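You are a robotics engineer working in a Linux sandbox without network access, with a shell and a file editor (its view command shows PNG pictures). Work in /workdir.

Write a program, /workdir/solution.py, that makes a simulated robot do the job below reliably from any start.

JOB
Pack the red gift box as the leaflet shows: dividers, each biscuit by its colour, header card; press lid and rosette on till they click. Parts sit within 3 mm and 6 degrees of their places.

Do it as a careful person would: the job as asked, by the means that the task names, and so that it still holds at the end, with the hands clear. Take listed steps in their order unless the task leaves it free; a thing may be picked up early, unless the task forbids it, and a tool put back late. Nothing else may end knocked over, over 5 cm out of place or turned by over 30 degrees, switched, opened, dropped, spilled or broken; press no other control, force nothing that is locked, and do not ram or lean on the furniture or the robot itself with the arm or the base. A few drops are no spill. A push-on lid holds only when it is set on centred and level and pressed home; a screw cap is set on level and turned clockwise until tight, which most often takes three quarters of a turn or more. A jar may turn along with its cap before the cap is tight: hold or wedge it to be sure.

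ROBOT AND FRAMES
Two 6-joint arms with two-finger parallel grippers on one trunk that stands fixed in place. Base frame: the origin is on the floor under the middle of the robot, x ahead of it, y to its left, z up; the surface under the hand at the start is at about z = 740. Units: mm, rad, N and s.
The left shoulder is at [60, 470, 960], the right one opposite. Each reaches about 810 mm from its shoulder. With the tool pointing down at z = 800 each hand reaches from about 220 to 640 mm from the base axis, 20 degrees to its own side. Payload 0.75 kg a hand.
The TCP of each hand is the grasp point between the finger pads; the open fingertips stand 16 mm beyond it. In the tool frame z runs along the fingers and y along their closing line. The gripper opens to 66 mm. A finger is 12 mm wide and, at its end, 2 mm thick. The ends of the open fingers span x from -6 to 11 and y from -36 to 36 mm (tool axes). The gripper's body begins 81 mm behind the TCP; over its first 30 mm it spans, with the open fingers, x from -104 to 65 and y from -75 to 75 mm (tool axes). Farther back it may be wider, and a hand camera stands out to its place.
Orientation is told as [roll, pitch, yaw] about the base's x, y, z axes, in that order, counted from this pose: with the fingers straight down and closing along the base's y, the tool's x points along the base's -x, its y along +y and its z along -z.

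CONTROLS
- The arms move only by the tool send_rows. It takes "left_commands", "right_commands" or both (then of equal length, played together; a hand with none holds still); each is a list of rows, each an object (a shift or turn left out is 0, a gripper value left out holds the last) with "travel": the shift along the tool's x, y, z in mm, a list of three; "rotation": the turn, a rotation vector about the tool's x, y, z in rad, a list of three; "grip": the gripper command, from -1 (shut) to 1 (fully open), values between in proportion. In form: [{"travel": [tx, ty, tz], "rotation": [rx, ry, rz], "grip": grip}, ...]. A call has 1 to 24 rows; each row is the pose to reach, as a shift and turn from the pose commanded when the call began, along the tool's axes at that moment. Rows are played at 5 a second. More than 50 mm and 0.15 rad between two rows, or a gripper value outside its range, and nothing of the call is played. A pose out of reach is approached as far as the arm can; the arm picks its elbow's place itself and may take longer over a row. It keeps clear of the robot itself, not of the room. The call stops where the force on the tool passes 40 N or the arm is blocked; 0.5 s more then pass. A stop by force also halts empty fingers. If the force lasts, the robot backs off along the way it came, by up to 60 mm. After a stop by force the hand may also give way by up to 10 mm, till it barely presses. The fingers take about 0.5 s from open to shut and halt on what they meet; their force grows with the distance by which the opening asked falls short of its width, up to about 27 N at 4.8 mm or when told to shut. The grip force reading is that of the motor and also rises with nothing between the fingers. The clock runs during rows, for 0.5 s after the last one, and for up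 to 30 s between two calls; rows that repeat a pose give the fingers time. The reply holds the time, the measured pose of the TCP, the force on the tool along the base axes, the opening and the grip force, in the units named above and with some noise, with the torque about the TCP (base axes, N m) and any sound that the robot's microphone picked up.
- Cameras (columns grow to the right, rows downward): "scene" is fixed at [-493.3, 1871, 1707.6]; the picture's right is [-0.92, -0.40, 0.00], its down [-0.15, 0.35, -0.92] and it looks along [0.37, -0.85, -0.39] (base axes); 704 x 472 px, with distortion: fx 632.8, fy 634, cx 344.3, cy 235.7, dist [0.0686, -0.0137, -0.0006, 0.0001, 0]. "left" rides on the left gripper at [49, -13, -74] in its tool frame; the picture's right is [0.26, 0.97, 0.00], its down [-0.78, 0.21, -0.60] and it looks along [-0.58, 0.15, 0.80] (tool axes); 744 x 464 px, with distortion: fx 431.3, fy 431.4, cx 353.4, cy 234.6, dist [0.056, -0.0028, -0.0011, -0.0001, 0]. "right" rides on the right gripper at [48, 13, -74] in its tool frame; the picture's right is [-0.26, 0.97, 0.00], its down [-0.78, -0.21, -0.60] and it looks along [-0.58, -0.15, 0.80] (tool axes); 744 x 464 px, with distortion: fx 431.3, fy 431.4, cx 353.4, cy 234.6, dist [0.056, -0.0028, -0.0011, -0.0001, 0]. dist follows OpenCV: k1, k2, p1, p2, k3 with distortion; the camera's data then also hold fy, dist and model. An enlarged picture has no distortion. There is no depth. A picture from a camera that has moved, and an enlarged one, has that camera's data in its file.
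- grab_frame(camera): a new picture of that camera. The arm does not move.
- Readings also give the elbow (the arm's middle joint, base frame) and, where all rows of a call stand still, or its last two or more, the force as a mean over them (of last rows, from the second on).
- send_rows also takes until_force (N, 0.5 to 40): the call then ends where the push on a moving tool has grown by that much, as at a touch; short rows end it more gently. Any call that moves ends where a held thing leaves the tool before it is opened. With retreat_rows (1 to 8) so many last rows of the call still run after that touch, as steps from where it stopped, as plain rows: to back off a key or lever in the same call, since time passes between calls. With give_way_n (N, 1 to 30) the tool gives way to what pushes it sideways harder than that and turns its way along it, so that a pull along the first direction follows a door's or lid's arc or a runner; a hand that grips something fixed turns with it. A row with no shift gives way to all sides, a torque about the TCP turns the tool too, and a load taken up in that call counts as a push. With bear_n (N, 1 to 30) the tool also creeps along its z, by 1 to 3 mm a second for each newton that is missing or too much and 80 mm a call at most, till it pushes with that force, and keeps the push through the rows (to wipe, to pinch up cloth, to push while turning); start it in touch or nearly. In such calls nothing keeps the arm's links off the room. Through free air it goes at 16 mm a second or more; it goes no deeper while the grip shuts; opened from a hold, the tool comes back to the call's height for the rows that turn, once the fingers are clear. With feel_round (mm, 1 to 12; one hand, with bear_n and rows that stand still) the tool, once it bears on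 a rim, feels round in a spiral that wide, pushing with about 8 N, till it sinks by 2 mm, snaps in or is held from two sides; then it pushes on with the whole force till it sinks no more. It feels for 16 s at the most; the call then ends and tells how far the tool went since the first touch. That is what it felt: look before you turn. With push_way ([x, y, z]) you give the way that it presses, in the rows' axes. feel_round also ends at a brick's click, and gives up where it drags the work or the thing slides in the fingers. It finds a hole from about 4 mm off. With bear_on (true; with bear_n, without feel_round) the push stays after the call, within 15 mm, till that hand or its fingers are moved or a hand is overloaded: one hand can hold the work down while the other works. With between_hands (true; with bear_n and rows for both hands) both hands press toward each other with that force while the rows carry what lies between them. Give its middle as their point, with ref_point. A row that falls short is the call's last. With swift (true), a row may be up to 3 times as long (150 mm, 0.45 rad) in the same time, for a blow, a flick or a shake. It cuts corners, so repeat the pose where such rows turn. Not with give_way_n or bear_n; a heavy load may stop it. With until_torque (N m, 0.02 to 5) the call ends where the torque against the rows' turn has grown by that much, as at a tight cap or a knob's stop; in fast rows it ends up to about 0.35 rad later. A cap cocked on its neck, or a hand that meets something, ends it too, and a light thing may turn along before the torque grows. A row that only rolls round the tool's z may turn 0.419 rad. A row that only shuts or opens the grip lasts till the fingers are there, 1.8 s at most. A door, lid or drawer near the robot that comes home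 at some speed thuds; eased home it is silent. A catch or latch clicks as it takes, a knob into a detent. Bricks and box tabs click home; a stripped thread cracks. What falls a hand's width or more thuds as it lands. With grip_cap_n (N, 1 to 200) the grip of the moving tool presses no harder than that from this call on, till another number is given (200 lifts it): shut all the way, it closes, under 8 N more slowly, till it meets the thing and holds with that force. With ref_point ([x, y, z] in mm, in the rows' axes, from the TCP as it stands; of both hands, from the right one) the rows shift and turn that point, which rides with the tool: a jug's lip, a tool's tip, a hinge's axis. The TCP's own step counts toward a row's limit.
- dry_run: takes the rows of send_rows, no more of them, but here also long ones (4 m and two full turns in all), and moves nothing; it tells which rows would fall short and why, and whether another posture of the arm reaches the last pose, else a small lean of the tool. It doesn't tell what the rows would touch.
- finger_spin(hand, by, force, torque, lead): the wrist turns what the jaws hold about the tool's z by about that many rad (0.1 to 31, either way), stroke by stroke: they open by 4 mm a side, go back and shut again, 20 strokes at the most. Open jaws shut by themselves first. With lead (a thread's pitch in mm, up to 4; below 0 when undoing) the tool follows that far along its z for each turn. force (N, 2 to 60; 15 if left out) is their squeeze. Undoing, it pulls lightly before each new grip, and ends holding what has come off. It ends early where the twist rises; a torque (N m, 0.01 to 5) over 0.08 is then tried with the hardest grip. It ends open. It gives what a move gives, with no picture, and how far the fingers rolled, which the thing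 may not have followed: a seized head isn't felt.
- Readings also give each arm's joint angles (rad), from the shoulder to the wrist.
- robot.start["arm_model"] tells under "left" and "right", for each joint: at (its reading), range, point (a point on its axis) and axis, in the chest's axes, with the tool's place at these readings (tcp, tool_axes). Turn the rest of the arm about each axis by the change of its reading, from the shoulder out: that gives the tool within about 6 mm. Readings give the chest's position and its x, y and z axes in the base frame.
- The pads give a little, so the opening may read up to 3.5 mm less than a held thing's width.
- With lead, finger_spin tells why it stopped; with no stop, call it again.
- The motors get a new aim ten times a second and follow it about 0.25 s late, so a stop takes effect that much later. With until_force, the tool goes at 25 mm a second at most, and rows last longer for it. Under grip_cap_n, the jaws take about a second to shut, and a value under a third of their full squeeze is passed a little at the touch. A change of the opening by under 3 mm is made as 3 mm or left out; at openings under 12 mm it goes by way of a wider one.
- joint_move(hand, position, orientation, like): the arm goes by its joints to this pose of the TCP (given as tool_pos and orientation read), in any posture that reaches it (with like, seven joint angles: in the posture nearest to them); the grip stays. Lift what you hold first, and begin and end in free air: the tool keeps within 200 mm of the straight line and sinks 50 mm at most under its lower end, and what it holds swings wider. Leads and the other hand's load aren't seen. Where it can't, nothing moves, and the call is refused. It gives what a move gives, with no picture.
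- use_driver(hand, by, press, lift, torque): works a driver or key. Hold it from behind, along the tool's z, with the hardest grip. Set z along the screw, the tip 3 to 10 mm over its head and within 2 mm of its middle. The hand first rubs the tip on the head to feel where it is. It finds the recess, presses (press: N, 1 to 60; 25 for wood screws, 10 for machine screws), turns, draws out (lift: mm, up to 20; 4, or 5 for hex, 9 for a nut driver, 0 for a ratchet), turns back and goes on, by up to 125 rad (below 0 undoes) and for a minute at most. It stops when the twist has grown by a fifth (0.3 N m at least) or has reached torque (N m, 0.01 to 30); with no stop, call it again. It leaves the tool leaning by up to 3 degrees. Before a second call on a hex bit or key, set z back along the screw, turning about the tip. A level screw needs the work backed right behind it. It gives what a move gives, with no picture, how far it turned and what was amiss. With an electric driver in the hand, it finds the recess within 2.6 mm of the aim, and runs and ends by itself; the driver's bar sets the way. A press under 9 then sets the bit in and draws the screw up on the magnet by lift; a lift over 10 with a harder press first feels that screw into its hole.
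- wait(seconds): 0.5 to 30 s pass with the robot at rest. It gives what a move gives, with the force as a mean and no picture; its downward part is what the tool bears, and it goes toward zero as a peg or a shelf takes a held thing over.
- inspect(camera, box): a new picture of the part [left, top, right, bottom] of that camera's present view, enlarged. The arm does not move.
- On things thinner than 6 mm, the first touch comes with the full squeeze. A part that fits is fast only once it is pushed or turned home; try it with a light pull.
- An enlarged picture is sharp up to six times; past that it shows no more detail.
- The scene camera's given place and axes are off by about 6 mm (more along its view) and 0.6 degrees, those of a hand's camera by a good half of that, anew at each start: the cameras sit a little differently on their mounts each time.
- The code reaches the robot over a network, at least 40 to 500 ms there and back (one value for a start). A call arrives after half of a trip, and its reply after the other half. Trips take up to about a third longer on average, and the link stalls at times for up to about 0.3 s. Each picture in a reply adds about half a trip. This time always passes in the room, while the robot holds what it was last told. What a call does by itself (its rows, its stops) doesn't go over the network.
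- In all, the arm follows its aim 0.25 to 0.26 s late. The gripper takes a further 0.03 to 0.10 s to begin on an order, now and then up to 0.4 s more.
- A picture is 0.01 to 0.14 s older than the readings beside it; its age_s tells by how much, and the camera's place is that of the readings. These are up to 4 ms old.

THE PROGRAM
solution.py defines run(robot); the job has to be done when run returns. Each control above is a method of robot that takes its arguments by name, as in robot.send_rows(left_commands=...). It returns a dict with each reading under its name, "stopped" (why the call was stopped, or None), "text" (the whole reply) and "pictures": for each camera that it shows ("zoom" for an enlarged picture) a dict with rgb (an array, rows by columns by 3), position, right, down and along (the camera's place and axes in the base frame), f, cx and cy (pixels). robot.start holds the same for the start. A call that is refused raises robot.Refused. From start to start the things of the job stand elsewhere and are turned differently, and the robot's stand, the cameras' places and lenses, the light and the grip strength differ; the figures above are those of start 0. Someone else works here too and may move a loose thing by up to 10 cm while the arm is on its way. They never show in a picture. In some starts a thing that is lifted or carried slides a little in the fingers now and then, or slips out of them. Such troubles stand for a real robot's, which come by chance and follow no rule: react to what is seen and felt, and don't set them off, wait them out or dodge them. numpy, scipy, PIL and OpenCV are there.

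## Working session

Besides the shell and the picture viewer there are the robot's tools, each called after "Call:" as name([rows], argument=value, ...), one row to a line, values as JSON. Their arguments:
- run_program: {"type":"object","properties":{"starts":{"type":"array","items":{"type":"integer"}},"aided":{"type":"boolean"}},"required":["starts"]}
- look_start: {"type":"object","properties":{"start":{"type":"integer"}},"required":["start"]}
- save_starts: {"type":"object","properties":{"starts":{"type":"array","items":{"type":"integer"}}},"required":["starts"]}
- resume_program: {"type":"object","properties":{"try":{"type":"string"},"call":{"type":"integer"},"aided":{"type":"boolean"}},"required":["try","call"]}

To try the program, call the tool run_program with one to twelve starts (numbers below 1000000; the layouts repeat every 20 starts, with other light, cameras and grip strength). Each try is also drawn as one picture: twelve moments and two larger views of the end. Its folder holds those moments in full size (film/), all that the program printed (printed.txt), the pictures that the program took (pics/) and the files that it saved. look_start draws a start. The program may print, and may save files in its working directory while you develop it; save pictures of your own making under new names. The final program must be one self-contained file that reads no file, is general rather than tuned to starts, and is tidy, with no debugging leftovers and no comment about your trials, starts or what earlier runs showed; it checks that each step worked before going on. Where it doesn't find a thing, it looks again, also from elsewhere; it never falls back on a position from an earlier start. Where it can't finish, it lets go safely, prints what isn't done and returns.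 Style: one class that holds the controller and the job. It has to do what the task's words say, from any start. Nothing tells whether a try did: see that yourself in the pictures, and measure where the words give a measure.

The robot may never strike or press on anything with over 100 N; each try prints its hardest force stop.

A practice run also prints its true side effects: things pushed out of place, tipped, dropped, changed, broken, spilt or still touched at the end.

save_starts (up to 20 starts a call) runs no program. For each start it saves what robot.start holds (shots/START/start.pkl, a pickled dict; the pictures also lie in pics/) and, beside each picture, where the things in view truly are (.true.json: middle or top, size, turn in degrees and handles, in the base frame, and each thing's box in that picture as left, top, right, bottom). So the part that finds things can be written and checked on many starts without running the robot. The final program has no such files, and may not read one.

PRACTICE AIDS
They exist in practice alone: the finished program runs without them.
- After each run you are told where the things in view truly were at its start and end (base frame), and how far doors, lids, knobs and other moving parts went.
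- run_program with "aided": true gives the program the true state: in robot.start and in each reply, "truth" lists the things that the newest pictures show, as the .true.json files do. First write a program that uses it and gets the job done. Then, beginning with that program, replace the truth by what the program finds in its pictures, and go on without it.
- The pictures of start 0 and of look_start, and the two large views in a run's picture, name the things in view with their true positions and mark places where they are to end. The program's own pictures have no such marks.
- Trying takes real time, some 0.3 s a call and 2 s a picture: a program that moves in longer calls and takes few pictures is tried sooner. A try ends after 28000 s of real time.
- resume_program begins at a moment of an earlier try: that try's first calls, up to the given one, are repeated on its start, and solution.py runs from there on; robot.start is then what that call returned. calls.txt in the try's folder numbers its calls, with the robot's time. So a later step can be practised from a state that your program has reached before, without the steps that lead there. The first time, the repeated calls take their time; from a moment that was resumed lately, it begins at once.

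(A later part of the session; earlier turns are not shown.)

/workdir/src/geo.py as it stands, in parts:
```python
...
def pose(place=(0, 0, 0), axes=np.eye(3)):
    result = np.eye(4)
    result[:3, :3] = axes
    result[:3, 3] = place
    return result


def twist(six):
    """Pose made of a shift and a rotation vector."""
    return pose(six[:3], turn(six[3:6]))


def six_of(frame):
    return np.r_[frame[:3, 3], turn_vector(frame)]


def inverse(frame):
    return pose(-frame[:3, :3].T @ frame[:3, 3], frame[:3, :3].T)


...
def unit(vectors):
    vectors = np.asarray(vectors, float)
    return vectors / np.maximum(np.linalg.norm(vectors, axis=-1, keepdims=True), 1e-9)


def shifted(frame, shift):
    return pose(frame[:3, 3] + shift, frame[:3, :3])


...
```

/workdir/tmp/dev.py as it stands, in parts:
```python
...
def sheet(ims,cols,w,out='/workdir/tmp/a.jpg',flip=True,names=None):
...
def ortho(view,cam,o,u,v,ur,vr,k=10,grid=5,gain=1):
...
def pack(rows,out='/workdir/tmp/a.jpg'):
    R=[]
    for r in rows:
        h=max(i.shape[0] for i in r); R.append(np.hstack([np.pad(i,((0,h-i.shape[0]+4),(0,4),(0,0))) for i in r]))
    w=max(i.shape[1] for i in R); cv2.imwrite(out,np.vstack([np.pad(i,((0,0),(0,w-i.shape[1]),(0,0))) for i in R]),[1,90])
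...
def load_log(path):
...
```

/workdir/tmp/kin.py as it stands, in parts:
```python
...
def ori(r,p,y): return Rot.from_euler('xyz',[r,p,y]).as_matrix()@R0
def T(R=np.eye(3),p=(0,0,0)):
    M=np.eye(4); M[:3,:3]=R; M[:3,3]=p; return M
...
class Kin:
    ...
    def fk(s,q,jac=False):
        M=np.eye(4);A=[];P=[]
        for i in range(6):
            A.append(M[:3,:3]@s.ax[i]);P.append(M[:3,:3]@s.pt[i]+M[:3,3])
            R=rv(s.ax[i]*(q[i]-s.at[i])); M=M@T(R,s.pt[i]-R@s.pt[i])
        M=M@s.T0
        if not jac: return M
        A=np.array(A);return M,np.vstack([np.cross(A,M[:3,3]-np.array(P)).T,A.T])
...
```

```bash
cd /workdir; cat > tmp/t2.py <<'E'
exec(open('tmp/dev.py').read())
from scipy.optimize import least_squares
D=pickle.load(open('tmp/cal.pkl','rb'))
for mode in ('base','base+play','base+link','base+rot'):
  print(mode)
  for s,h,k,M,O in D:
    G=[]
    for q,c,P,F in O:
        T_,Jm=k.fk(q,True); com=T_[:3,:3]@[-10,0,-120]
        G.append((Jm[:3]+np.cross(Jm[3:].T,com).T)[2])
    def res(x,raw=False):
        o=[]
        for (q,c,P,F),g in zip(O,G):
            qq=q+x[:6]
            if 'play' in mode: qq=qq+x[12:18]*np.tanh(g/8)*[0,0,0,1,1,1]
            c=c.copy()
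            b=np.array([470,-20,777.]); c[:3,3]=b+(c[:3,3]-b)*(1+x[18])+x[19:22]
            if 'rot' in mode: c=pose(b)@twist([0,0,0,x[24],x[25],x[26]])@pose(-b)@c
            Tt,Jm=k.fk(qq,True)
            if 'link' in mode:
                u=unit(np.cross(Jm[:3,1]-Jm[:3,2],Jm[3:,1])); Tt=shifted(Tt,u*x[22]+Jm[3:,3]*x[23])
            e=six_of(inverse(Tt@M@twist(x[6:12]))@c)
            o.append(e if raw else np.linalg.solve(np.linalg.cholesky(P+np.diag([.2]*3+[.0007]*3)**2),e))
        return np.array(o) if raw else np.r_[np.concatenate(o),x/np.r_[[.05]*6,3,3,3,[.01]*3,[.03]*6,.02,15,15,15,10,10,.03,.03,.03]]
    r=least_squares(res,np.zeros(27),x_scale='jac',loss='soft_l1'); x=r.x
    print(s,h,'cost %.0f'%r.cost,'dq',x[:6]*57.3,'sc %.4f'%x[18],x[19:22],'mount',x[6:12]*[1,1,1,57,57,57],x[15:18]*57.3 if 'play' in mode else x[22:24] if 'link' in mode else x[24:]*57.3)
    if mode=='base+play' and s==7 and h=='right': print(res(x,True)*[1,1,1,57,57,57])
E
python3 tmp/t2.py
```

```text
base
2 right cost 84 dq [ 0.15  0.05 -0.22 -0.   -0.2   0.33] sc -0.0100 [-1.77  1.28 -0.96] mount [-0.71 -1.44  0.39 -0.58  0.1   0.12] [0. 0. 0.]
2 left cost 102 dq [ 0.25 -0.09  0.02  0.19 -0.13  0.41] sc -0.0094 [-3.23 -1.82 -0.11] mount [ 0.37 -2.15  0.52 -0.58 -0.3  -0.26] [0. 0. 0.]
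4 right cost 158 dq [ 0.09  0.36 -0.65 -1.18 -1.18  1.57] sc -0.0027 [ 6.8  -3.16  0.03] mount [-2.38  0.03 -6.45 -0.17  0.1   0.24] [0. 0. 0.]
4 left cost 128 dq [ 0.23 -0.15 -0.48  1.53  2.63  1.63] sc -0.0075 [-14.    -3.84   3.85] mount [  1.18  -2.94 -11.44  -0.29  -0.03  -0.14] [0. 0. 0.]
7 right cost 171 dq [-1.34  0.05 -0.2   2.91 -1.9   0.45] sc -0.0144 [ 9.27  0.04 -1.78] mount [ 1.32  0.44 -0.09 -0.25 -0.09 -0.1 ] [0. 0. 0.]
7 left cost 100 dq [ 0.45  0.07 -0.14 -0.39  2.36 -0.56] sc -0.0148 [-11.63  -1.9    0.12] mount [ 2.71  1.79 -7.24 -0.18 -0.12 -0.14] [0. 0. 0.]
base+play
2 right cost 81 dq [ 0.23 -0.04 -0.1  -0.01  0.09  0.4 ] sc -0.0103 [-2.98  1.16  0.21] mount [-0.68 -0.98 -0.42 -0.59  0.11  0.13] [0.03 0.32 0.06]
2 left cost 102 dq [ 0.24 -0.1   0.02  0.19 -0.16  0.4 ] sc -0.0096 [-3.13 -1.9   0.08] mount [ 0.44 -2.05  0.53 -0.56 -0.31 -0.26] [ 0.02 -0.02  0.05]
4 right cost 146 dq [ 0.03  0.56 -0.62 -1.18 -1.36  1.5 ] sc -0.0036 [ 7.45 -3.46 -1.83] mount [-2.74  0.07 -6.21 -0.19  0.15  0.29] [ 0.04 -0.02  0.61]
4 left cost 125 dq [ 0.29 -0.11 -0.46  1.56  1.97  1.63] sc -0.0120 [-14.39  -4.97   3.04] mount [ 1.3  -2.87 -9.64 -0.21 -0.05 -0.16] [ 0.03 -0.53  0.22]
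7 right cost 163 dq [-1.39  0.24 -0.2   2.88 -2.27  0.38] sc -0.0116 [10.17  0.03 -4.65] mount [ 1.17 -0.14  0.15 -0.25 -0.07 -0.07] [-0.01 -0.22  0.34]
[[-0.36 -0.1   2.06 -0.09  0.03 -0.08]
 [ 5.93  4.44  1.77  0.8  -1.05 -0.19]
 [-2.73 -5.32 -1.35 -0.97  0.86 -0.27]
 [-2.39  1.27  0.72  0.33  0.65  0.11]
 [-3.87  0.39  1.43  0.14  0.56  0.32]
 [ 5.38  2.37 -4.31  0.3  -0.71 -0.25]
 [ 4.51 -2.79 -1.34 -0.26 -1.   -0.75]
 [ 0.33 -0.8   0.07 -0.11 -0.1  -0.11]
 [ 5.88  3.41  0.36  0.63 -1.19 -0.09]
 [ 0.8  -0.31  0.1  -0.01 -0.2  -0.14]
 [-0.52  1.22 -0.21  0.17 -0.01  0.26]
 [13.38  5.02  1.18  0.84 -2.35 -0.36]
 [-0.71  0.07  0.42 -0.07  0.06  0.1 ]
 [ 0.56  1.43  1.56  0.23 -0.05  0.02]
 [-0.29 -0.51  0.81 -0.11  0.12  0.09]
 [-2.45 -0.21  0.31  0.02  0.44  0.19]]
7 left cost 100 dq [ 0.47  0.09 -0.2  -0.39  2.42 -0.53] sc -0.0138 [-11.77  -2.11   0.66] mount [ 2.67  2.11 -7.87 -0.17 -0.11 -0.14] [ 0.03  0.04 -0.02]
base+link
2 right cost 84 dq [ 0.15  0.06 -0.23 -0.   -0.21  0.33] sc -0.0177 [-4.93 -2.22  0.22] mount [-0.69 -0.55 -0.13 -0.58  0.1   0.12] [-2.56 -2.24]
2 left cost 102 dq [ 0.25 -0.12  0.05  0.19 -0.13  0.42] sc -0.0197 [-7.52  3.26  2.2 ] mount [ 0.36 -0.95 -0.21 -0.58 -0.3  -0.26] [-2.85  3.26]
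4 right cost 139 dq [ 0.17  0.23 -0.41 -1.18 -1.24  1.64] sc -0.0053 [ 5.95 -2.94  3.64] mount [-2.5  -0.45 -5.91 -0.21  0.13  0.27] [ 4.22 -2.07]
4 left cost 126 dq [ 0.33 -0.3  -0.38  1.52  2.68  1.72] sc -0.0146 [-17.48  -1.2    7.65] mount [  1.13  -2.09 -11.65  -0.3   -0.04  -0.15] [-0.1   2.99]
7 right cost 160 dq [-1.37 -0.04 -0.16  2.96 -1.79  0.41] sc -0.0179 [ 4.27 -5.42  3.44] mount [ 1.32  2.42 -3.23 -0.24 -0.1  -0.1 ] [-1.1  -4.92]
7 left cost 100 dq [ 0.45  0.09 -0.16 -0.39  2.35 -0.56] sc -0.0187 [-13.26   0.11   0.52] mount [ 2.69  2.25 -7.52 -0.18 -0.12 -0.14] [-1.52  1.1 ]
base+rot
2 right cost 80 dq [-0.05  0.13 -0.28 -0.05 -0.18  0.07] sc -0.0094 [ 0.14 -0.03 -0.96] mount [-0.69 -1.5   0.14 -0.61  0.03  0.06] [-0.19 -0.15  0.03]
2 left cost 101 dq [-0.02  0.12 -0.05  0.17 -0.14  0.26] sc -0.0090 [-1.19  0.1  -1.7 ] mount [ 0.41 -1.86  0.24 -0.54 -0.27 -0.23] [0.18 0.03 0.12]
4 right cost 150 dq [ 0.36  1.74 -0.92 -1.2  -1.28  1.44] sc -0.0030 [  2.93  -2.79 -10.94] mount [-1.65  1.72 -7.93  0.05 -0.05  0.09] [-1.07  0.73  0.45]
4 left cost 108 dq [-0.71  0.33 -0.86  1.29  2.57  0.77] sc -0.0100 [-4.34  1.38  1.78] mount [  1.4   -2.28 -10.45  -0.16   0.14   0.01] [ 0.52 -0.57  0.09]
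7 right cost 170 dq [-0.84  0.49 -0.29  2.9  -1.92  0.45] sc -0.0146 [ 4.71  3.03 -5.28] mount [ 1.42  1.03 -0.49 -0.17 -0.11 -0.11] [-0.31  0.23  0.49]
7 left cost 98 dq [-0.08  0.84 -0.32 -0.4   2.36 -0.55] sc -0.0143 [-8.19  3.03 -6.27] mount [ 2.67  2.54 -8.24 -0.12 -0.12 -0.14] [0.49 0.4  0.53]
```

```bash
cd /workdir && ls -la . src tmp runs && cat src/geo.py src/vis.py
```

```text
.:
total 40
drwxr-xr-x  8 agent agent 4096 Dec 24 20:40 .
drwxr-xr-x 22 root  root  4096 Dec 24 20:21 ..
drwxr-xr-x  2 agent agent 4096 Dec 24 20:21 pics
drwxr-xr-x 10 agent agent 4096 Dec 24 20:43 runs
drwxr-xr-x 22 agent agent 4096 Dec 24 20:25 shots
-rw-r--r--  1 agent agent 3177 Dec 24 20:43 solution.py
drwxr-xr-x  2 agent agent 4096 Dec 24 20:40 src
drwxr-xr-x  3 agent agent 4096 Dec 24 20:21 start0
drwxr-xr-x  2 agent agent 4096 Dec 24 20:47 tmp

runs:
total 40
drwxr-xr-x 10 agent agent 4096 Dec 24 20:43 .
drwxr-xr-x  8 agent agent 4096 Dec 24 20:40 ..
drwxr-xr-x  3 agent agent 4096 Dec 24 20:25 002_start1
drwxr-xr-x  4 agent agent 4096 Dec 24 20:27 003_start1
drwxr-xr-x  4 agent agent 4096 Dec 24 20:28 004_start1
drwxr-xr-x  4 agent agent 4096 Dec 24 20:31 005_start1
drwxr-xr-x  4 agent agent 4096 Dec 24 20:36 006_start1
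drwxr-xr-x  4 agent agent 4096 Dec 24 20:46 007_start2
drwxr-xr-x  4 agent agent 4096 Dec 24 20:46 007_start4
drwxr-xr-x  4 agent agent 4096 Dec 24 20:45 007_start7

src:
total 24
drwxr-xr-x 2 agent agent 4096 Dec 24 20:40 .
drwxr-xr-x 8 agent agent 4096 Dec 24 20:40 ..
-rw-r--r-- 1 agent agent 1595 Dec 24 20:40 geo.py
-rw-r--r-- 1 agent agent 9369 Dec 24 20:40 vis.py

tmp:
total 4224
drwxr-xr-x 2 agent agent   4096 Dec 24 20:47 .
drwxr-xr-x 8 agent agent   4096 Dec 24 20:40 ..
-rw-r--r-- 1 agent agent 295400 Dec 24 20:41 a.jpg
-rw-r--r-- 1 agent agent  48682 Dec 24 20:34 a.png
-rw-r--r-- 1 agent agent 428416 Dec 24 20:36 b.jpg
-rw-r--r-- 1 agent agent   1458 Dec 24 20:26 base.py
-rw-r--r-- 1 agent agent  64165 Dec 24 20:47 cal.pkl
-rw-r--r-- 1 agent agent   2876 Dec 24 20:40 cam6.pkl
-rw-r--r-- 1 agent agent   3927 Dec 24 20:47 dev.py
-rw-r--r-- 1 agent agent   1375 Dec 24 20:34 kin.py
-rw-r--r-- 1 agent agent 550532 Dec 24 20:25 m_left0.jpg
-rw-r--r-- 1 agent agent 525209 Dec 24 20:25 m_left1.jpg
-rw-r--r-- 1 agent agent 579145 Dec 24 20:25 m_right0.jpg
-rw-r--r-- 1 agent agent 590115 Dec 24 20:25 m_right1.jpg
-rw-r--r-- 1 agent agent 578289 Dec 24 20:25 m_scene0.jpg
-rw-r--r-- 1 agent agent 601051 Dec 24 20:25 m_scene1.jpg
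-rw-r--r-- 1 agent agent    705 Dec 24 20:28 mg.py
-rw-r--r-- 1 agent agent    912 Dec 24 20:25 mont.py
-rw-r--r-- 1 agent agent   1093 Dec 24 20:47 t.py
-rw-r--r-- 1 agent agent   1512 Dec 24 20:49 t2.py
import itertools
from types import SimpleNamespace as Record

import cv2
import numpy as np
from scipy.spatial.transform import Rotation

X, Y, Z = np.eye(3)
DOWN = np.diag([-1.0, 1.0, -1.0])


# ---------------------------------------------------------------- poses

def turn(vector):
    """Rotation matrix of a rotation vector."""
    return cv2.Rodrigues(np.asarray(vector, float))[0]


def turn_vector(matrix):
    return Rotation.from_matrix(matrix[:3, :3]).as_rotvec()


def pose(place=(0, 0, 0), axes=np.eye(3)):
    result = np.eye(4)
    result[:3, :3] = axes
    result[:3, 3] = place
    return result


def twist(six):
    """Pose made of a shift and a rotation vector."""
    return pose(six[:3], turn(six[3:6]))


def six_of(frame):
    return np.r_[frame[:3, 3], turn_vector(frame)]


def inverse(frame):
    return pose(-frame[:3, :3].T @ frame[:3, 3], frame[:3, :3].T)


def carry(frame, points):
    return np.asarray(points, float) @ frame[:3, :3].T + frame[:3, 3]


def unit(vectors):
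    vectors = np.asarray(vectors, float)
    return vectors / np.maximum(np.linalg.norm(vectors, axis=-1, keepdims=True), 1e-9)


def shifted(frame, shift):
    return pose(frame[:3, 3] + shift, frame[:3, :3])


def blend(first, second, share):
    """The pose that lies this share of the way from the first to the second."""
    axes = turn(share * turn_vector(second[:3, :3] @ first[:3, :3].T)) @ first[:3, :3]
    return pose(first[:3, 3] + share * (second[:3, 3] - first[:3, 3]), axes)


def yaw_of(frame):
    return np.arctan2(frame[1, 0] - frame[0, 1], frame[0, 0] + frame[1, 1])


# ---------------------------------------------------------------- pictures

def make_view(picture, balance=(1.0, 1.0, 1.0)):
    """A picture without distortion, with its camera's data."""
    rgb = np.asarray(picture["rgb"], np.float32) * np.float32(balance)
    focal, centre = float(picture["f"]), np.array([picture["cx"], picture["cy"]], float)
    if "dist" in picture:
        given = np.array([[focal, 0, centre[0]], [0, picture["fy"], centre[1]], [0, 0, 1]])
        wanted = np.array([[focal, 0, centre[0]], [0, focal, centre[1]], [0, 0, 1]])
        rgb = cv2.undistort(rgb, given, np.asarray(picture["dist"], float), None, wanted)
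    axes = Rotation.from_matrix(np.column_stack([picture[k] for k in ("right", "down", "along")]))
    return Record(rgb=rgb, focal=focal, centre=centre, read=pose(picture["position"], axes.as_matrix()))


def project(view, points):
    """Pixels of points that are given in the camera's frame."""
    return view.centre + view.focal * points[..., :2] / np.maximum(points[..., 2:], 1.0)


def sample(image, pixels):
    pixels = np.asarray(pixels, np.float32)
    return cv2.remap(image, pixels[..., 0], pixels[..., 1], cv2.INTER_LINEAR, borderMode=cv2.BORDER_CONSTANT)


def redness(rgb):
    return (rgb[..., 0] - np.maximum(rgb[..., 1], rgb[..., 2])) / (rgb[..., 0] + 25.0)


def yellowness(rgb):
    return (rgb[..., 1] - rgb[..., 2]) / (rgb[..., 1] + 25.0)


def is_robot(rgb):
    top = rgb.max(-1)
    return (top < 85) & (top - rgb.min(-1) < 0.3 * top + 12)


def is_red(rgb):
    return (redness(rgb) > 0.36) & (yellowness(rgb) < 0.15)


def is_yellow(rgb):
    return (yellowness(rgb) > 0.33) & (rgb[..., 1] > 0.66 * rgb[..., 0])


def red_edge(inside, outside):
    return (redness(inside) > 0.25) & (yellowness(inside) < 0.15) & (redness(inside) > redness(outside) + 0.2) \
        & (outside[..., 1] > inside[..., 1] + 15) & ~is_robot(outside) & ~is_yellow(outside)


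def yellow_edge(inside, outside):
    return is_yellow(inside) & (yellowness(inside) > yellowness(outside) + 0.13) & ~is_robot(outside)


# ---------------------------------------------------------------- outlines of the parts

def line(start, end, outward, test, bevel=0.0, spacing=3.0):
    """Points on a straight edge, with its direction, its outer side and the test of its colours."""
    start, end = np.asarray(start, float), np.asarray(end, float)
    count = max(2, int(np.linalg.norm(end - start) / spacing))
    points = start + np.outer((np.arange(count) + 0.5) / count, end - start)
    return Record(points=points, along=np.tile(unit(end - start), (count, 1)),
                  outward=np.tile(np.asarray(outward, float), (count, 1)), test=test, bevel=bevel)


def prism(eye, corners, axis, low, high, test, bevel=0.0, spacing=3.0, trim=0.0, ends=(True, True)):
    """Silhouette of a polygon, counter-clockwise about the axis, that is drawn out along that axis."""
    corners = np.asarray(corners, float)
    following = np.roll(corners, -1, 0)
    normals = unit(np.cross(following - corners, axis))
    facing = np.sum(normals * (eye - corners), 1) > 0
    edges = []
    for i, (start, end, normal) in enumerate(zip(corners, following, normals)):
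        cut = unit(end - start) * trim
        for level, sign, wanted in ((low, -1, ends[0]), (high, 1, ends[1])):
            if wanted and (sign * (eye @ axis - level) > 0) != facing[i]:
                edges.append(line(start + cut + level * axis, end - cut + level * axis,
                                  normal + sign * axis, test, bevel, spacing))
        if facing[i] != facing[i - 1] and high - low > 10:
            edges.append(line(start + (low + trim) * axis, start + (high - trim) * axis,
                              normal + normals[i - 1], test, bevel, spacing))
    return edges


def rectangle(half_x, half_y, middle_x=0.0):
    return [(middle_x + sx * half_x, sy * half_y, 0) for sx, sy in ((1, -1), (1, 1), (-1, 1), (-1, -1))]


# ---------------------------------------------------------------- fitting outlines to pictures

def find_edges(view, edges, placed, reach):
    """Looks across each expected edge point, up to reach pixels, for a step between the right colours."""
    if not edges:
        return None
    points, along, outward = (np.vstack([getattr(e, key) for e in edges]) for key in ("points", "along", "outward"))
    group = np.concatenate([np.full(len(e.points), i) for i, e in enumerate(edges)])
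    bevel = np.array([e.bevel for e in edges])[group]
    seen = carry(placed, points)
    pixels = project(view, seen)
    tangent = unit(project(view, carry(placed, points + 0.1 * along)) - pixels)
    normal = tangent[:, ::-1] * (1, -1)
    normal *= np.sign(np.sum(normal * (project(view, carry(placed, points + 0.1 * outward)) - pixels), 1))[:, None]
    pixels = pixels + normal * (bevel * view.focal / np.maximum(seen[:, 2], 1.0))[:, None]
    size = np.array(view.rgb.shape[1::-1])
    keep = np.flatnonzero((seen[:, 2] > 25) & np.all((pixels > 4) & (pixels < size - 5), 1))
    if len(keep) == 0:
        return None
    points, group, bevel, pixels, tangent, normal = (a[keep] for a in (points, group, bevel, pixels, tangent, normal))
    margin = 5
    steps = np.arange(-2 * int(np.ceil(reach)) - margin, 2 * int(np.ceil(reach)) + margin + 1) * 0.5
    across = pixels[:, None] + steps[None, :, None] * normal[:, None]
    profile = sum(sample(view.rgb, across + k * tangent[:, None]) for k in (-1.5, -0.5, 0.5, 1.5)) / 4
    slope = np.linalg.norm(profile[:, 4:] + profile[:, 3:-1] - profile[:, 1:-3] - profile[:, :-4], axis=2) / 2
    before, here, after = (slope[:, margin - 2 + k:slope.shape[1] - margin + 2 + k] for k in (-1, 0, 1))
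    inside, outside = profile[:, :-2 * margin], profile[:, 2 * margin:]
    near_inside = profile[:, 2:-2 * margin + 2]
    good = (here >= before) & (here > after) & (here > 5)
    good &= np.all((across > 1) & (across < size - 2), 2)[:, 2 * margin:]
    for test in {e.test for e in edges}:
        rows = np.isin(group, [i for i, e in enumerate(edges) if e.test is test])
        good[rows] &= test(inside[rows], outside[rows]) | test(near_inside[rows], outside[rows])
    offsets = steps[margin:-margin]
    score = np.where(good, here / (1 + (offsets / reach) ** 2), 0)
    best = score.argmax(1)
    rows = np.flatnonzero(score.max(1) > 0)
    a, b, c = (s[rows, best[rows]] for s in (before, here, after))
    offset = offsets[best[rows]] + 0.25 * (a - c) / np.minimum(a - 2 * b + c, -1e-6)
    return Record(points=points[rows], index=keep[rows], normal=normal[rows], bevel=bevel[rows], group=group[rows],
                  pixels=pixels[rows] + offset[:, None] * normal[rows], expected=len(keep))


def misses(view, match, placed):
    """By how many pixels the edges that were found lie outside the outline."""
    seen = carry(placed, match.points)
    return np.sum((match.pixels - project(view, seen)) * match.normal, 1) - match.bevel * view.focal / seen[:, 2]


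def fit(layout, spread, reaches, start=None):
    """Finds the unknowns that lay outlines on pictures.

    layout(unknowns) lists (view, outline, the outline's pose in that camera's frame). The unknowns are
    expected about zero with the given spread; reaches are the search widths in mm, round by round.
    """
    spread = np.asarray(spread, float)
    state = np.zeros(len(spread)) if start is None else np.asarray(start) / spread
    information, matches, errors = np.eye(len(spread)), [], []
    for reach in reaches:
        matches, widths = [], []
        for view, outline, placed in layout(state * spread):
            edges = outline(inverse(placed)[:3, 3])
            depth = np.median(carry(placed, np.vstack([e.points for e in edges]))[:, 2]) if edges else 1.0
            widths.append(float(np.clip(reach * view.focal / max(depth, 60.0), 2.0, 70.0)))
            matches.append(find_edges(view, edges, placed, widths[-1]))

        def residuals(scaled):
            return [np.zeros(0) if match is None else misses(view, match, placed)
                    for match, (view, _, placed) in zip(matches, layout(scaled * spread))]

        if not any(len(r) for r in residuals(state)):
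            errors = residuals(state)
            break
        width = np.concatenate([np.full(len(r), w) for r, w in zip(residuals(state), widths)])
        crowd = np.concatenate([1 + np.bincount(m.group)[m.group] / 4.0 for m in matches if m is not None])
        for share in (0.6, 0.3, 0.15):
            error = np.concatenate(residuals(state))
            slopes = np.column_stack([(np.concatenate(residuals(state + step)) - error) / 1e-3
                                      for step in 1e-3 * np.eye(len(state))])
            scale = np.maximum(share * width, 0.6)
            weight = 1 / (1 + (error / scale) ** 2) ** 2 / (crowd * np.maximum(0.25, 0.3 * scale) ** 2)
            information = slopes.T @ (slopes * weight[:, None]) + np.eye(len(state))
            state = state - np.linalg.solve(information, slopes.T @ (weight * error) + state)
        errors = residuals(state)
    return Record(values=state * spread, doubt=np.linalg.inv(information) * np.outer(spread, spread),
                  matches=matches, errors=errors, hits=[int(np.sum(np.abs(e) < 1.2)) for e in errors],
                  expected=[0 if m is None else m.expected for m in matches], strain=float(state @ state))
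```

```bash
cd /workdir && cat tmp/dev.py tmp/kin.py tmp/base.py tmp/t2.py solution.py
```

```text
import pickle,sys,glob,json,os
for _f in ('geo','vis'): exec(open('/workdir/src/%s.py'%_f).read())
np.set_printoptions(precision=2,suppress=True,linewidth=200)
def draw(view,items,res=None,k=1):
    im=np.clip(view.rgb,0,255).astype(np.uint8)[:,:,::-1].copy()
    if k!=1: im=cv2.resize(im,None,fx=k,fy=k,interpolation=cv2.INTER_CUBIC)
    for i,(v,outline,placed) in enumerate(items):
        if v is not view: continue
        for e in outline(inverse(placed)[:3,3]):
            for p in project(v,carry(placed,e.points)):
                if abs(p).max()<3000: cv2.circle(im,tuple(int(a) for a in ((p+.5)*k-.5)*8),6,(255,255,0),-1,cv2.LINE_AA,3)
        if res is not None and res.matches[i] is not None:
            for p,e in zip(res.matches[i].pixels,res.errors[i]):
                cv2.circle(im,tuple(int(a) for a in ((p+.5)*k-.5)*8),10,(0,255,0) if abs(e)<1.2 else (255,0,255),-1,cv2.LINE_AA,3)
    return im
def sheet(ims,cols,w,out='/workdir/tmp/a.jpg',flip=True,names=None):
    h=int(w*0.64);o=[]
    for i,im in enumerate(ims):
        if flip: im=im[::-1,::-1]
        k=min(w/im.shape[1],h/im.shape[0]); im=cv2.resize(im,None,fx=k,fy=k,interpolation=cv2.INTER_AREA)
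        c=np.zeros((h,w,3),np.uint8); c[:min(h,im.shape[0]),:min(w,im.shape[1])]=im[:h,:w]
        cv2.putText(c,str(names[i] if names else i),(4,16),0,0.55,(255,128,0),2); o.append(c)
    while len(o)%cols: o.append(np.zeros_like(o[0]))
    cv2.imwrite(out,np.vstack([np.hstack(o[i:i+cols]) for i in range(0,len(o),cols)]),[1,88])
def views_of(run):
    st,log=pickle.load(open(glob.glob('/workdir/runs/%03d_*/log.pkl'%run)[0],'rb'))
    V=[];last=st
    for n,t,a,r in log:
        if 'left_tool_pos' in r: last=r
        if n=='inspect':
            v=make_view(r['pictures']['zoom']); v.reading=last; v.cam=a['camera']; v.box=a['box']; v.tag=t; V.append(v)
    return st,V
sys.path.insert(0,'/workdir/tmp')
import kin as K
def qof(k,h,r): return k.ik(K.T(K.ori(*r[h+'_orientation']),r[h+'_tool_pos']),np.array(r[h+'_joint angles'])[K.J])
def ortho(view,cam,o,u,v,ur,vr,k=10,grid=5,gain=1):
    a=np.arange(ur[0],ur[1],1/k); b=np.arange(vr[1],vr[0],-1/k)
    A,B=np.meshgrid(a,b); P=np.array(o,float)+A[...,None]*np.array(u,float)+B[...,None]*np.array(v,float)
    im=np.clip(sample(view.rgb,project(view,carry(inverse(cam),P)))*gain,0,255).astype(np.uint8)[:,:,::-1].copy()
    for t in range(int(np.ceil(ur[0])),int(ur[1])):
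        x=int(round((t-ur[0])*k)); cv2.line(im,(x,0),(x,10 if t%grid==0 else 4),(255,255,0))
        if t%grid==0:
            cv2.putText(im,str(t),(x-8,22),0,0.4,(255,255,0))
            for s in range(int(np.ceil(vr[0])),int(vr[1])):
                if s%grid==0: cv2.circle(im,(x,int(round((vr[1]-s)*k))),1,(255,255,0),-1)
    for t in range(int(np.ceil(vr[0])),int(vr[1])):
        y=int(round((vr[1]-t)*k)); cv2.line(im,(0,y),(10 if t%grid==0 else 4,y),(255,255,0))
        if t%grid==0: cv2.putText(im,str(t),(12,y+4),0,0.4,(255,255,0))
    return im
def pack(rows,out='/workdir/tmp/a.jpg'):
    R=[]
    for r in rows:
        h=max(i.shape[0] for i in r); R.append(np.hstack([np.pad(i,((0,h-i.shape[0]+4),(0,4),(0,0))) for i in r]))
    w=max(i.shape[1] for i in R); cv2.imwrite(out,np.vstack([np.pad(i,((0,0),(0,w-i.shape[1]),(0,0))) for i in R]),[1,90])
def box_model(A=99,B=75,H=37.5,r=1.0):
    def f(eye):
        E=prism(eye,rectangle(B-r,A-r),Z,r,H-r,red_edge,r,trim=3)
        for e in E:
            m=~((e.points[:,0]>B-3)&(abs(e.points[:,1])<44))
            e.points,e.along,e.outward=e.points[m],e.along[m],e.outward[m]
        return [e for e in E if len(e.points)]
    return f
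def load_log(path):
    st,log=pickle.load(open(path+'/log.pkl','rb'))
    V=[];last=st
    for n,t,a,r in log:
        if 'left_tool_pos' in r: last=r
        if n=='inspect':
            v=make_view(r['pictures']['zoom']); v.reading=last; v.cam=a['camera']; v.box=a['box']; v.tag=t; V.append(v)
    return st,V
import numpy as np
from scipy.spatial.transform import Rotation as Rot
R0=np.diag([-1.,1.,-1.])
def ori(r,p,y): return Rot.from_euler('xyz',[r,p,y]).as_matrix()@R0
def T(R=np.eye(3),p=(0,0,0)):
    M=np.eye(4); M[:3,:3]=R; M[:3,3]=p; return M
def rv(w): return Rot.from_rotvec(w).as_matrix()
def lg(R): return Rot.from_matrix(R).as_rotvec()
J=[0,1,3,4,5,6]
class Kin:
    def __init__(s,start,h):
        m=start['arm_model'][h]; C=np.array(start['chest axes']).T; c=np.array(start['chest position'])
        s.at=np.array(m['at'])[J]; s.pt=np.array(m['point'])[J]@C.T+c; s.ax=np.array(m['axis'])[J]@C.T
        s.ax/=np.linalg.norm(s.ax,axis=1)[:,None]
        s.T0=T(Rot.from_matrix(C@np.array(m['tool_axes']).T).as_matrix(),C@m['tcp']+c)
    def fk(s,q,jac=False):
        M=np.eye(4);A=[];P=[]
        for i in range(6):
            A.append(M[:3,:3]@s.ax[i]);P.append(M[:3,:3]@s.pt[i]+M[:3,3])
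            R=rv(s.ax[i]*(q[i]-s.at[i])); M=M@T(R,s.pt[i]-R@s.pt[i])
        M=M@s.T0
        if not jac: return M
        A=np.array(A);return M,np.vstack([np.cross(A,M[:3,3]-np.array(P)).T,A.T])
    def ik(s,G,q):
        q=q.copy()
        for _ in range(30):
            M,Jm=s.fk(q,True); e=np.r_[G[:3,3]-M[:3,3],lg(G[:3,:3]@M[:3,:3].T)]
            d=np.linalg.solve(Jm,e); q+=d*min(1,0.3/max(1e-9,abs(d).max()))
            if abs(d).max()<1e-7: break
        return q
import numpy as np, cv2, pickle, time
from scipy.spatial.transform import Rotation as Rot
R0=np.diag([-1.,1.,-1.])
def ori(r,p,y): return Rot.from_euler('xyz',[r,p,y]).as_matrix()@R0
class X:
    def __init__(s,robot):
        s.r=robot; s.last=robot.start; s.n=0; s.log=[]
    def pose(s,h):
        return np.array(s.last[h+'_tool_pos'],float), ori(*s.last[h+'_orientation'])
    def call(s,name,tag='',**k):
        r=getattr(s.r,name)(**k)
        s.n+=1
        if 'left_tool_pos' in r: s.last=r
        s.log.append((name,tag,k,r))
        return r
    def goto(s,h,p,R,grip=None,step=40,tag='',**k):
        p0,Rc=s.pose(h)
        d=Rc.T@(np.array(p,float)-p0); w=Rot.from_matrix(Rc.T@R).as_rotvec()
        n=int(max(1,np.ceil(np.linalg.norm(d)/step),np.ceil(np.linalg.norm(w)/0.13)))
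        assert n<=24
        rows=[dict(travel=list(map(float,d*(i+1)/n)),rotation=list(map(float,w*(i+1)/n))) for i in range(n)]
        if grip is not None:
            for r in rows: r['grip']=grip
        r=s.call('send_rows',tag,**{h+'_commands':rows},**k)
        p1,R1=s.pose(h)
        print(s.n,tag,'goto',h,np.round(p,1),'err',np.round(p1-p,1),np.round(np.degrees(Rot.from_matrix(R1@R.T).as_rotvec()),2),r['stopped'],list(r['pictures']),r[h+'_ft_force'],r['t'])
        return r
    def zoom(s,cam,box,tag=''):
        return s.call('inspect',tag,camera=cam,box=[int(b) for b in box])
    def save(s): pickle.dump((s.r.start,s.log),open('log.pkl','wb'))
exec(open('tmp/dev.py').read())
from scipy.optimize import least_squares
D=pickle.load(open('tmp/cal.pkl','rb'))
for mode in ('base','base+play','base+link','base+rot'):
  print(mode)
  for s,h,k,M,O in D:
    G=[]
    for q,c,P,F in O:
        T_,Jm=k.fk(q,True); com=T_[:3,:3]@[-10,0,-120]
        G.append((Jm[:3]+np.cross(Jm[3:].T,com).T)[2])
    def res(x,raw=False):
        o=[]
        for (q,c,P,F),g in zip(O,G):
            qq=q+x[:6]
            if 'play' in mode: qq=qq+x[12:18]*np.tanh(g/8)*[0,0,0,1,1,1]
            c=c.copy()
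            b=np.array([470,-20,777.]); c[:3,3]=b+(c[:3,3]-b)*(1+x[18])+x[19:22]
            if 'rot' in mode: c=pose(b)@twist([0,0,0,x[24],x[25],x[26]])@pose(-b)@c
            Tt,Jm=k.fk(qq,True)
            if 'link' in mode:
                u=unit(np.cross(Jm[:3,1]-Jm[:3,2],Jm[3:,1])); Tt=shifted(Tt,u*x[22]+Jm[3:,3]*x[23])
            e=six_of(inverse(Tt@M@twist(x[6:12]))@c)
            o.append(e if raw else np.linalg.solve(np.linalg.cholesky(P+np.diag([.2]*3+[.0007]*3)**2),e))
        return np.array(o) if raw else np.r_[np.concatenate(o),x/np.r_[[.05]*6,3,3,3,[.01]*3,[.03]*6,.02,15,15,15,10,10,.03,.03,.03]]
    r=least_squares(res,np.zeros(27),x_scale='jac',loss='soft_l1'); x=r.x
    print(s,h,'cost %.0f'%r.cost,'dq',x[:6]*57.3,'sc %.4f'%x[18],x[19:22],'mount',x[6:12]*[1,1,1,57,57,57],x[15:18]*57.3 if 'play' in mode else x[22:24] if 'link' in mode else x[24:]*57.3)
    if mode=='base+play' and s==7 and h=='right': print(res(x,True)*[1,1,1,57,57,57])
import numpy as np, cv2, pickle, time
from scipy.spatial.transform import Rotation as Rot
R0=np.diag([-1.,1.,-1.])
def ori(r,p,y): return Rot.from_euler('xyz',[r,p,y]).as_matrix()@R0
class X:
    def __init__(s,robot):
        s.r=robot; s.last=robot.start; s.n=0; s.log=[]
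    def pose(s,h):
        return np.array(s.last[h+'_tool_pos'],float), ori(*s.last[h+'_orientation'])
    def call(s,name,tag='',**k):
        r=getattr(s.r,name)(**k)
        s.n+=1
        if 'left_tool_pos' in r: s.last=r
        s.log.append((name,tag,k,r))
        return r
    def goto(s,h,p,R,grip=None,step=40,tag='',**k):
        p0,Rc=s.pose(h)
        d=Rc.T@(np.array(p,float)-p0); w=Rot.from_matrix(Rc.T@R).as_rotvec()
        n=int(max(1,np.ceil(np.linalg.norm(d)/step),np.ceil(np.linalg.norm(w)/0.13)))
        assert n<=24
        rows=[dict(travel=list(map(float,d*(i+1)/n)),rotation=list(map(float,w*(i+1)/n))) for i in range(n)]
        if grip is not None:
            for r in rows: r['grip']=grip
        r=s.call('send_rows',tag,**{h+'_commands':rows},**k)
        p1,R1=s.pose(h)
        print(s.n,tag,'goto',h,np.round(p,1),'err',np.round(p1-p,1),np.round(np.degrees(Rot.from_matrix(R1@R.T).as_rotvec()),2),r['stopped'],list(r['pictures']),r[h+'_ft_force'],r['t'])
        return r
    def zoom(s,cam,box,tag=''):
        return s.call('inspect',tag,camera=cam,box=[int(b) for b in box])
    def save(s): pickle.dump((s.r.start,s.log),open('log.pkl','wb'))
def run(robot):
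    x=X(robot)
    def jm(p,o,h='right'): x.call('joint_move',hand=h,position=[float(a) for a in p],orientation=[float(a) for a in o]); x.call('wait',seconds=0.5)
    def full(h='right',tag=''): x.zoom(h,[0,0,744,464],tag)
    def grip(g,h='right'): x.call('send_rows','',**{h+'_commands':[dict(grip=g)]})
    t=robot.start['truth'][1]['centre']; B=np.array([t[0]+50,t[1]+245,760.])
    rng=np.random.default_rng(1)
    for h,o,sg in (('right','left',-1),('left','right',1)):
        jm([330,-sg*400,980],[0,0,0],o)
        S=np.array([60,sg*470,960.]); n=0
        c=robot.start['pictures'][h]; p0,R=np.array(robot.start[h+'_tool_pos']),ori(*robot.start[h+'_orientation'])
        cp=R.T@(c['position']-p0); ca=R.T@c['along']; cd=R.T@c['down']
        while n<16:
            az=np.arctan2(B[1]-S[1],B[0]-S[0])
            R=Rot.from_euler('z',az).as_matrix()@Rot.from_euler('yx',[rng.uniform(-.6,.3),rng.uniform(-.4,.4)]).as_matrix()@Rot.from_euler('z',rng.uniform(-1.6,1.6)).as_matrix()@R0
            look=R@(ca-0.15*cd); look/=np.linalg.norm(look)
            p=B-look*rng.uniform(190,330)-R@cp
            w=p-200*R[:,2]
            if np.linalg.norm(w-S)>590 or p[2]<850 or p[0]>B[0]+10 or look[2]>-.45 or w[0]<200: continue
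            try: jm(p,Rot.from_matrix(R@R0.T).as_euler('xyz'),h)
            except robot.Refused as e: print(e); continue
            full(h,'cal'); n+=1
        jm([400,sg*400,900],[0,0,0],h)
        for g in (1,0.3,-0.3,-0.8,-1): grip(g,h); full(h,'finger')
        grip(1,h)
    jm([300,100,830],[0,-1.0,-1.3],'left')
    for yaw in (0,1.57):
        jm([380,-220,860],[0,0,yaw],'right'); full('left','side')
        x.zoom('scene',[0,0,704,472],'side')
    x.save()
```

View /workdir/start0/pics/000_scene.png

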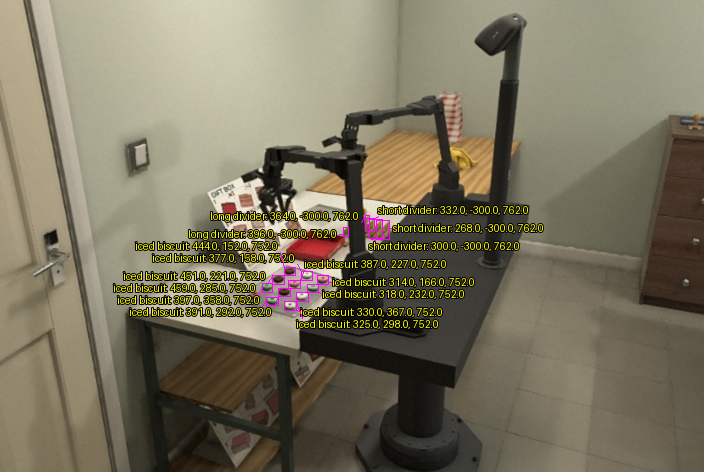

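```bash
cd /workdir && cat tmp/t.py && cat > tmp/t3.py <<'E'
exec(open('tmp/dev.py').read())
st,V=load_log('runs/007_start7')
print([(i,v.tag,v.cam) for i,v in enumerate(V)])
ims=[np.clip(v.rgb,0,255).astype(np.uint8)[:,:,::-1] for v in V if v.tag in('finger','side')]
sheet(ims,3,620)
E
python tmp/t3.py
```

```text
exec(open('tmp/dev.py').read())
from scipy.optimize import least_squares
D=[]
for s in (2,4,7):
    st,V=load_log(f'runs/007_start{s}')
    t=st['truth'][1]['centre']; B=pose((t[0]+48,t[1]+245,740))
    for h in ('right','left'):
        k=K.Kin(st,h); W=[v for v in V if v.cam==h and v.tag=='cal']
        M=np.mean([six_of(inverse(k.fk(qof(k,h,v.reading)))@v.read) for v in W],0); print(s,h,M); M=twist(M)
        for v in W: v.q=k.ik(v.read@inverse(M),qof(k,h,v.reading))
        # coarse common model first
        def lay(x): return [(v,box_model(),inverse(k.fk(v.q+x[:6])@M@twist(x[6:]))@B) for v in W]
        r=fit(lay,[.03]*6+[3,3,3,.006,.006,.006],[25,18,12,8,4,2]); O=[]
        for v,l in zip(W,lay(r.values)):
            c=B@inverse(l[2])
            f=fit(lambda x:[(v,box_model(),inverse(c@twist(x))@B)],[10,10,10,.05,.05,.05],[4,2,1,1])
            if f.hits[0]>60: O.append((v.q,c@twist(f.values),f.doubt,np.array(v.reading[h+'_ft_force'])))
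        D.append((s,h,k,M,O)); print(len(O),r.values[:6]*57.3,r.values[6:]*[1,1,1,57,57,57])
pickle.dump(D,open('tmp/cal.pkl','wb'))
[(0, 'cal', 'right'), (1, 'cal', 'right'), (2, 'cal', 'right'), (3, 'cal', 'right'), (4, 'cal', 'right'), (5, 'cal', 'right'), (6, 'cal', 'right'), (7, 'cal', 'right'), (8, 'cal', 'right'), (9, 'cal', 'right'), (10, 'cal', 'right'), (11, 'cal', 'right'), (12, 'cal', 'right'), (13, 'cal', 'right'), (14, 'cal', 'right'), (15, 'cal', 'right'), (16, 'finger', 'right'), (17, 'finger', 'right'), (18, 'finger', 'right'), (19, 'finger', 'right'), (20, 'finger', 'right'), (21, 'cal', 'left'), (22, 'cal', 'left'), (23, 'cal', 'left'), (24, 'cal', 'left'), (25, 'cal', 'left'), (26, 'cal', 'left'), (27, 'cal', 'left'), (28, 'cal', 'left'), (29, 'cal', 'left'), (30, 'cal', 'left'), (31, 'cal', 'left'), (32, 'cal', 'left'), (33, 'cal', 'left'), (34, 'cal', 'left'), (35, 'cal', 'left'), (36, 'cal', 'left'), (37, 'finger', 'left'), (38, 'finger', 'left'), (39, 'finger', 'left'), (40, 'finger', 'left'), (41, 'finger', 'left'), (42, 'side', 'left'), (43, 'side', 'scene'), (44, 'side', 'left'), (45, 'side', 'scene')]
```

View /workdir/tmp/a.jpg

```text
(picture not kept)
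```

```bash
cd /workdir && cat > tmp/t3.py <<'E'
exec(open('tmp/dev.py').read())
st,V=load_log('runs/007_start7')
rows=[]
for h in ('right','left'):
    W=[v for v in V if v.tag=='finger' and v.cam==h]
    for v in W: print(h,v.reading[h+'_finger_gap'],v.focal,v.centre,v.rgb.shape)
    v=W[0]; T=K.T(K.ori(*v.reading[h+'_orientation']),v.reading[h+'_tool_pos']); M=inverse(T)@v.read
    r=[]
    for v in (W[0],W[2]):
      g=v.reading[h+'_finger_gap']/2
      for s in (1,-1):
        r.append(ortho(v,M,(0,s*g,0),X,-Z,(-25,30),(-25,45),k=8,gain=2))
    rows.append(r)
pack(rows)
E
python tmp/t3.py; python - <<'E'
import json
for s in (1,2,4,7):
    t=json.load(open(f'/workdir/shots/{s}/pics/000_scene.true.json'))
    t=t if isinstance(t,list) else t[list(t)[0]]
    print(s,[(a.get('centre'),a.get('turn_deg',a.get('turn'))) for a in t[:5]]); 
print(t[0])
E
```

```text
right 66.0 436.1 [363.5 233. ] (462, 744, 3)
right 42.9 436.1 [363.5 233. ] (462, 744, 3)
right 23.1 436.1 [363.5 233. ] (462, 744, 3)
right 5.9 436.1 [363.5 233. ] (462, 744, 3)
right 0.0 436.1 [363.5 233. ] (462, 744, 3)
left 66.0 436.1 [363.5 233. ] (462, 744, 3)
left 42.9 436.1 [363.5 233. ] (462, 744, 3)
left 23.1 436.1 [363.5 233. ] (462, 744, 3)
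left 5.9 436.1 [363.5 233. ] (462, 744, 3)
left 0.0 436.1 [363.5 233. ] (462, 744, 3)Traceback (most recent call last):
  File "<stdin>", line 5, in <module>
TypeError: 'float' object is not subscriptable
```

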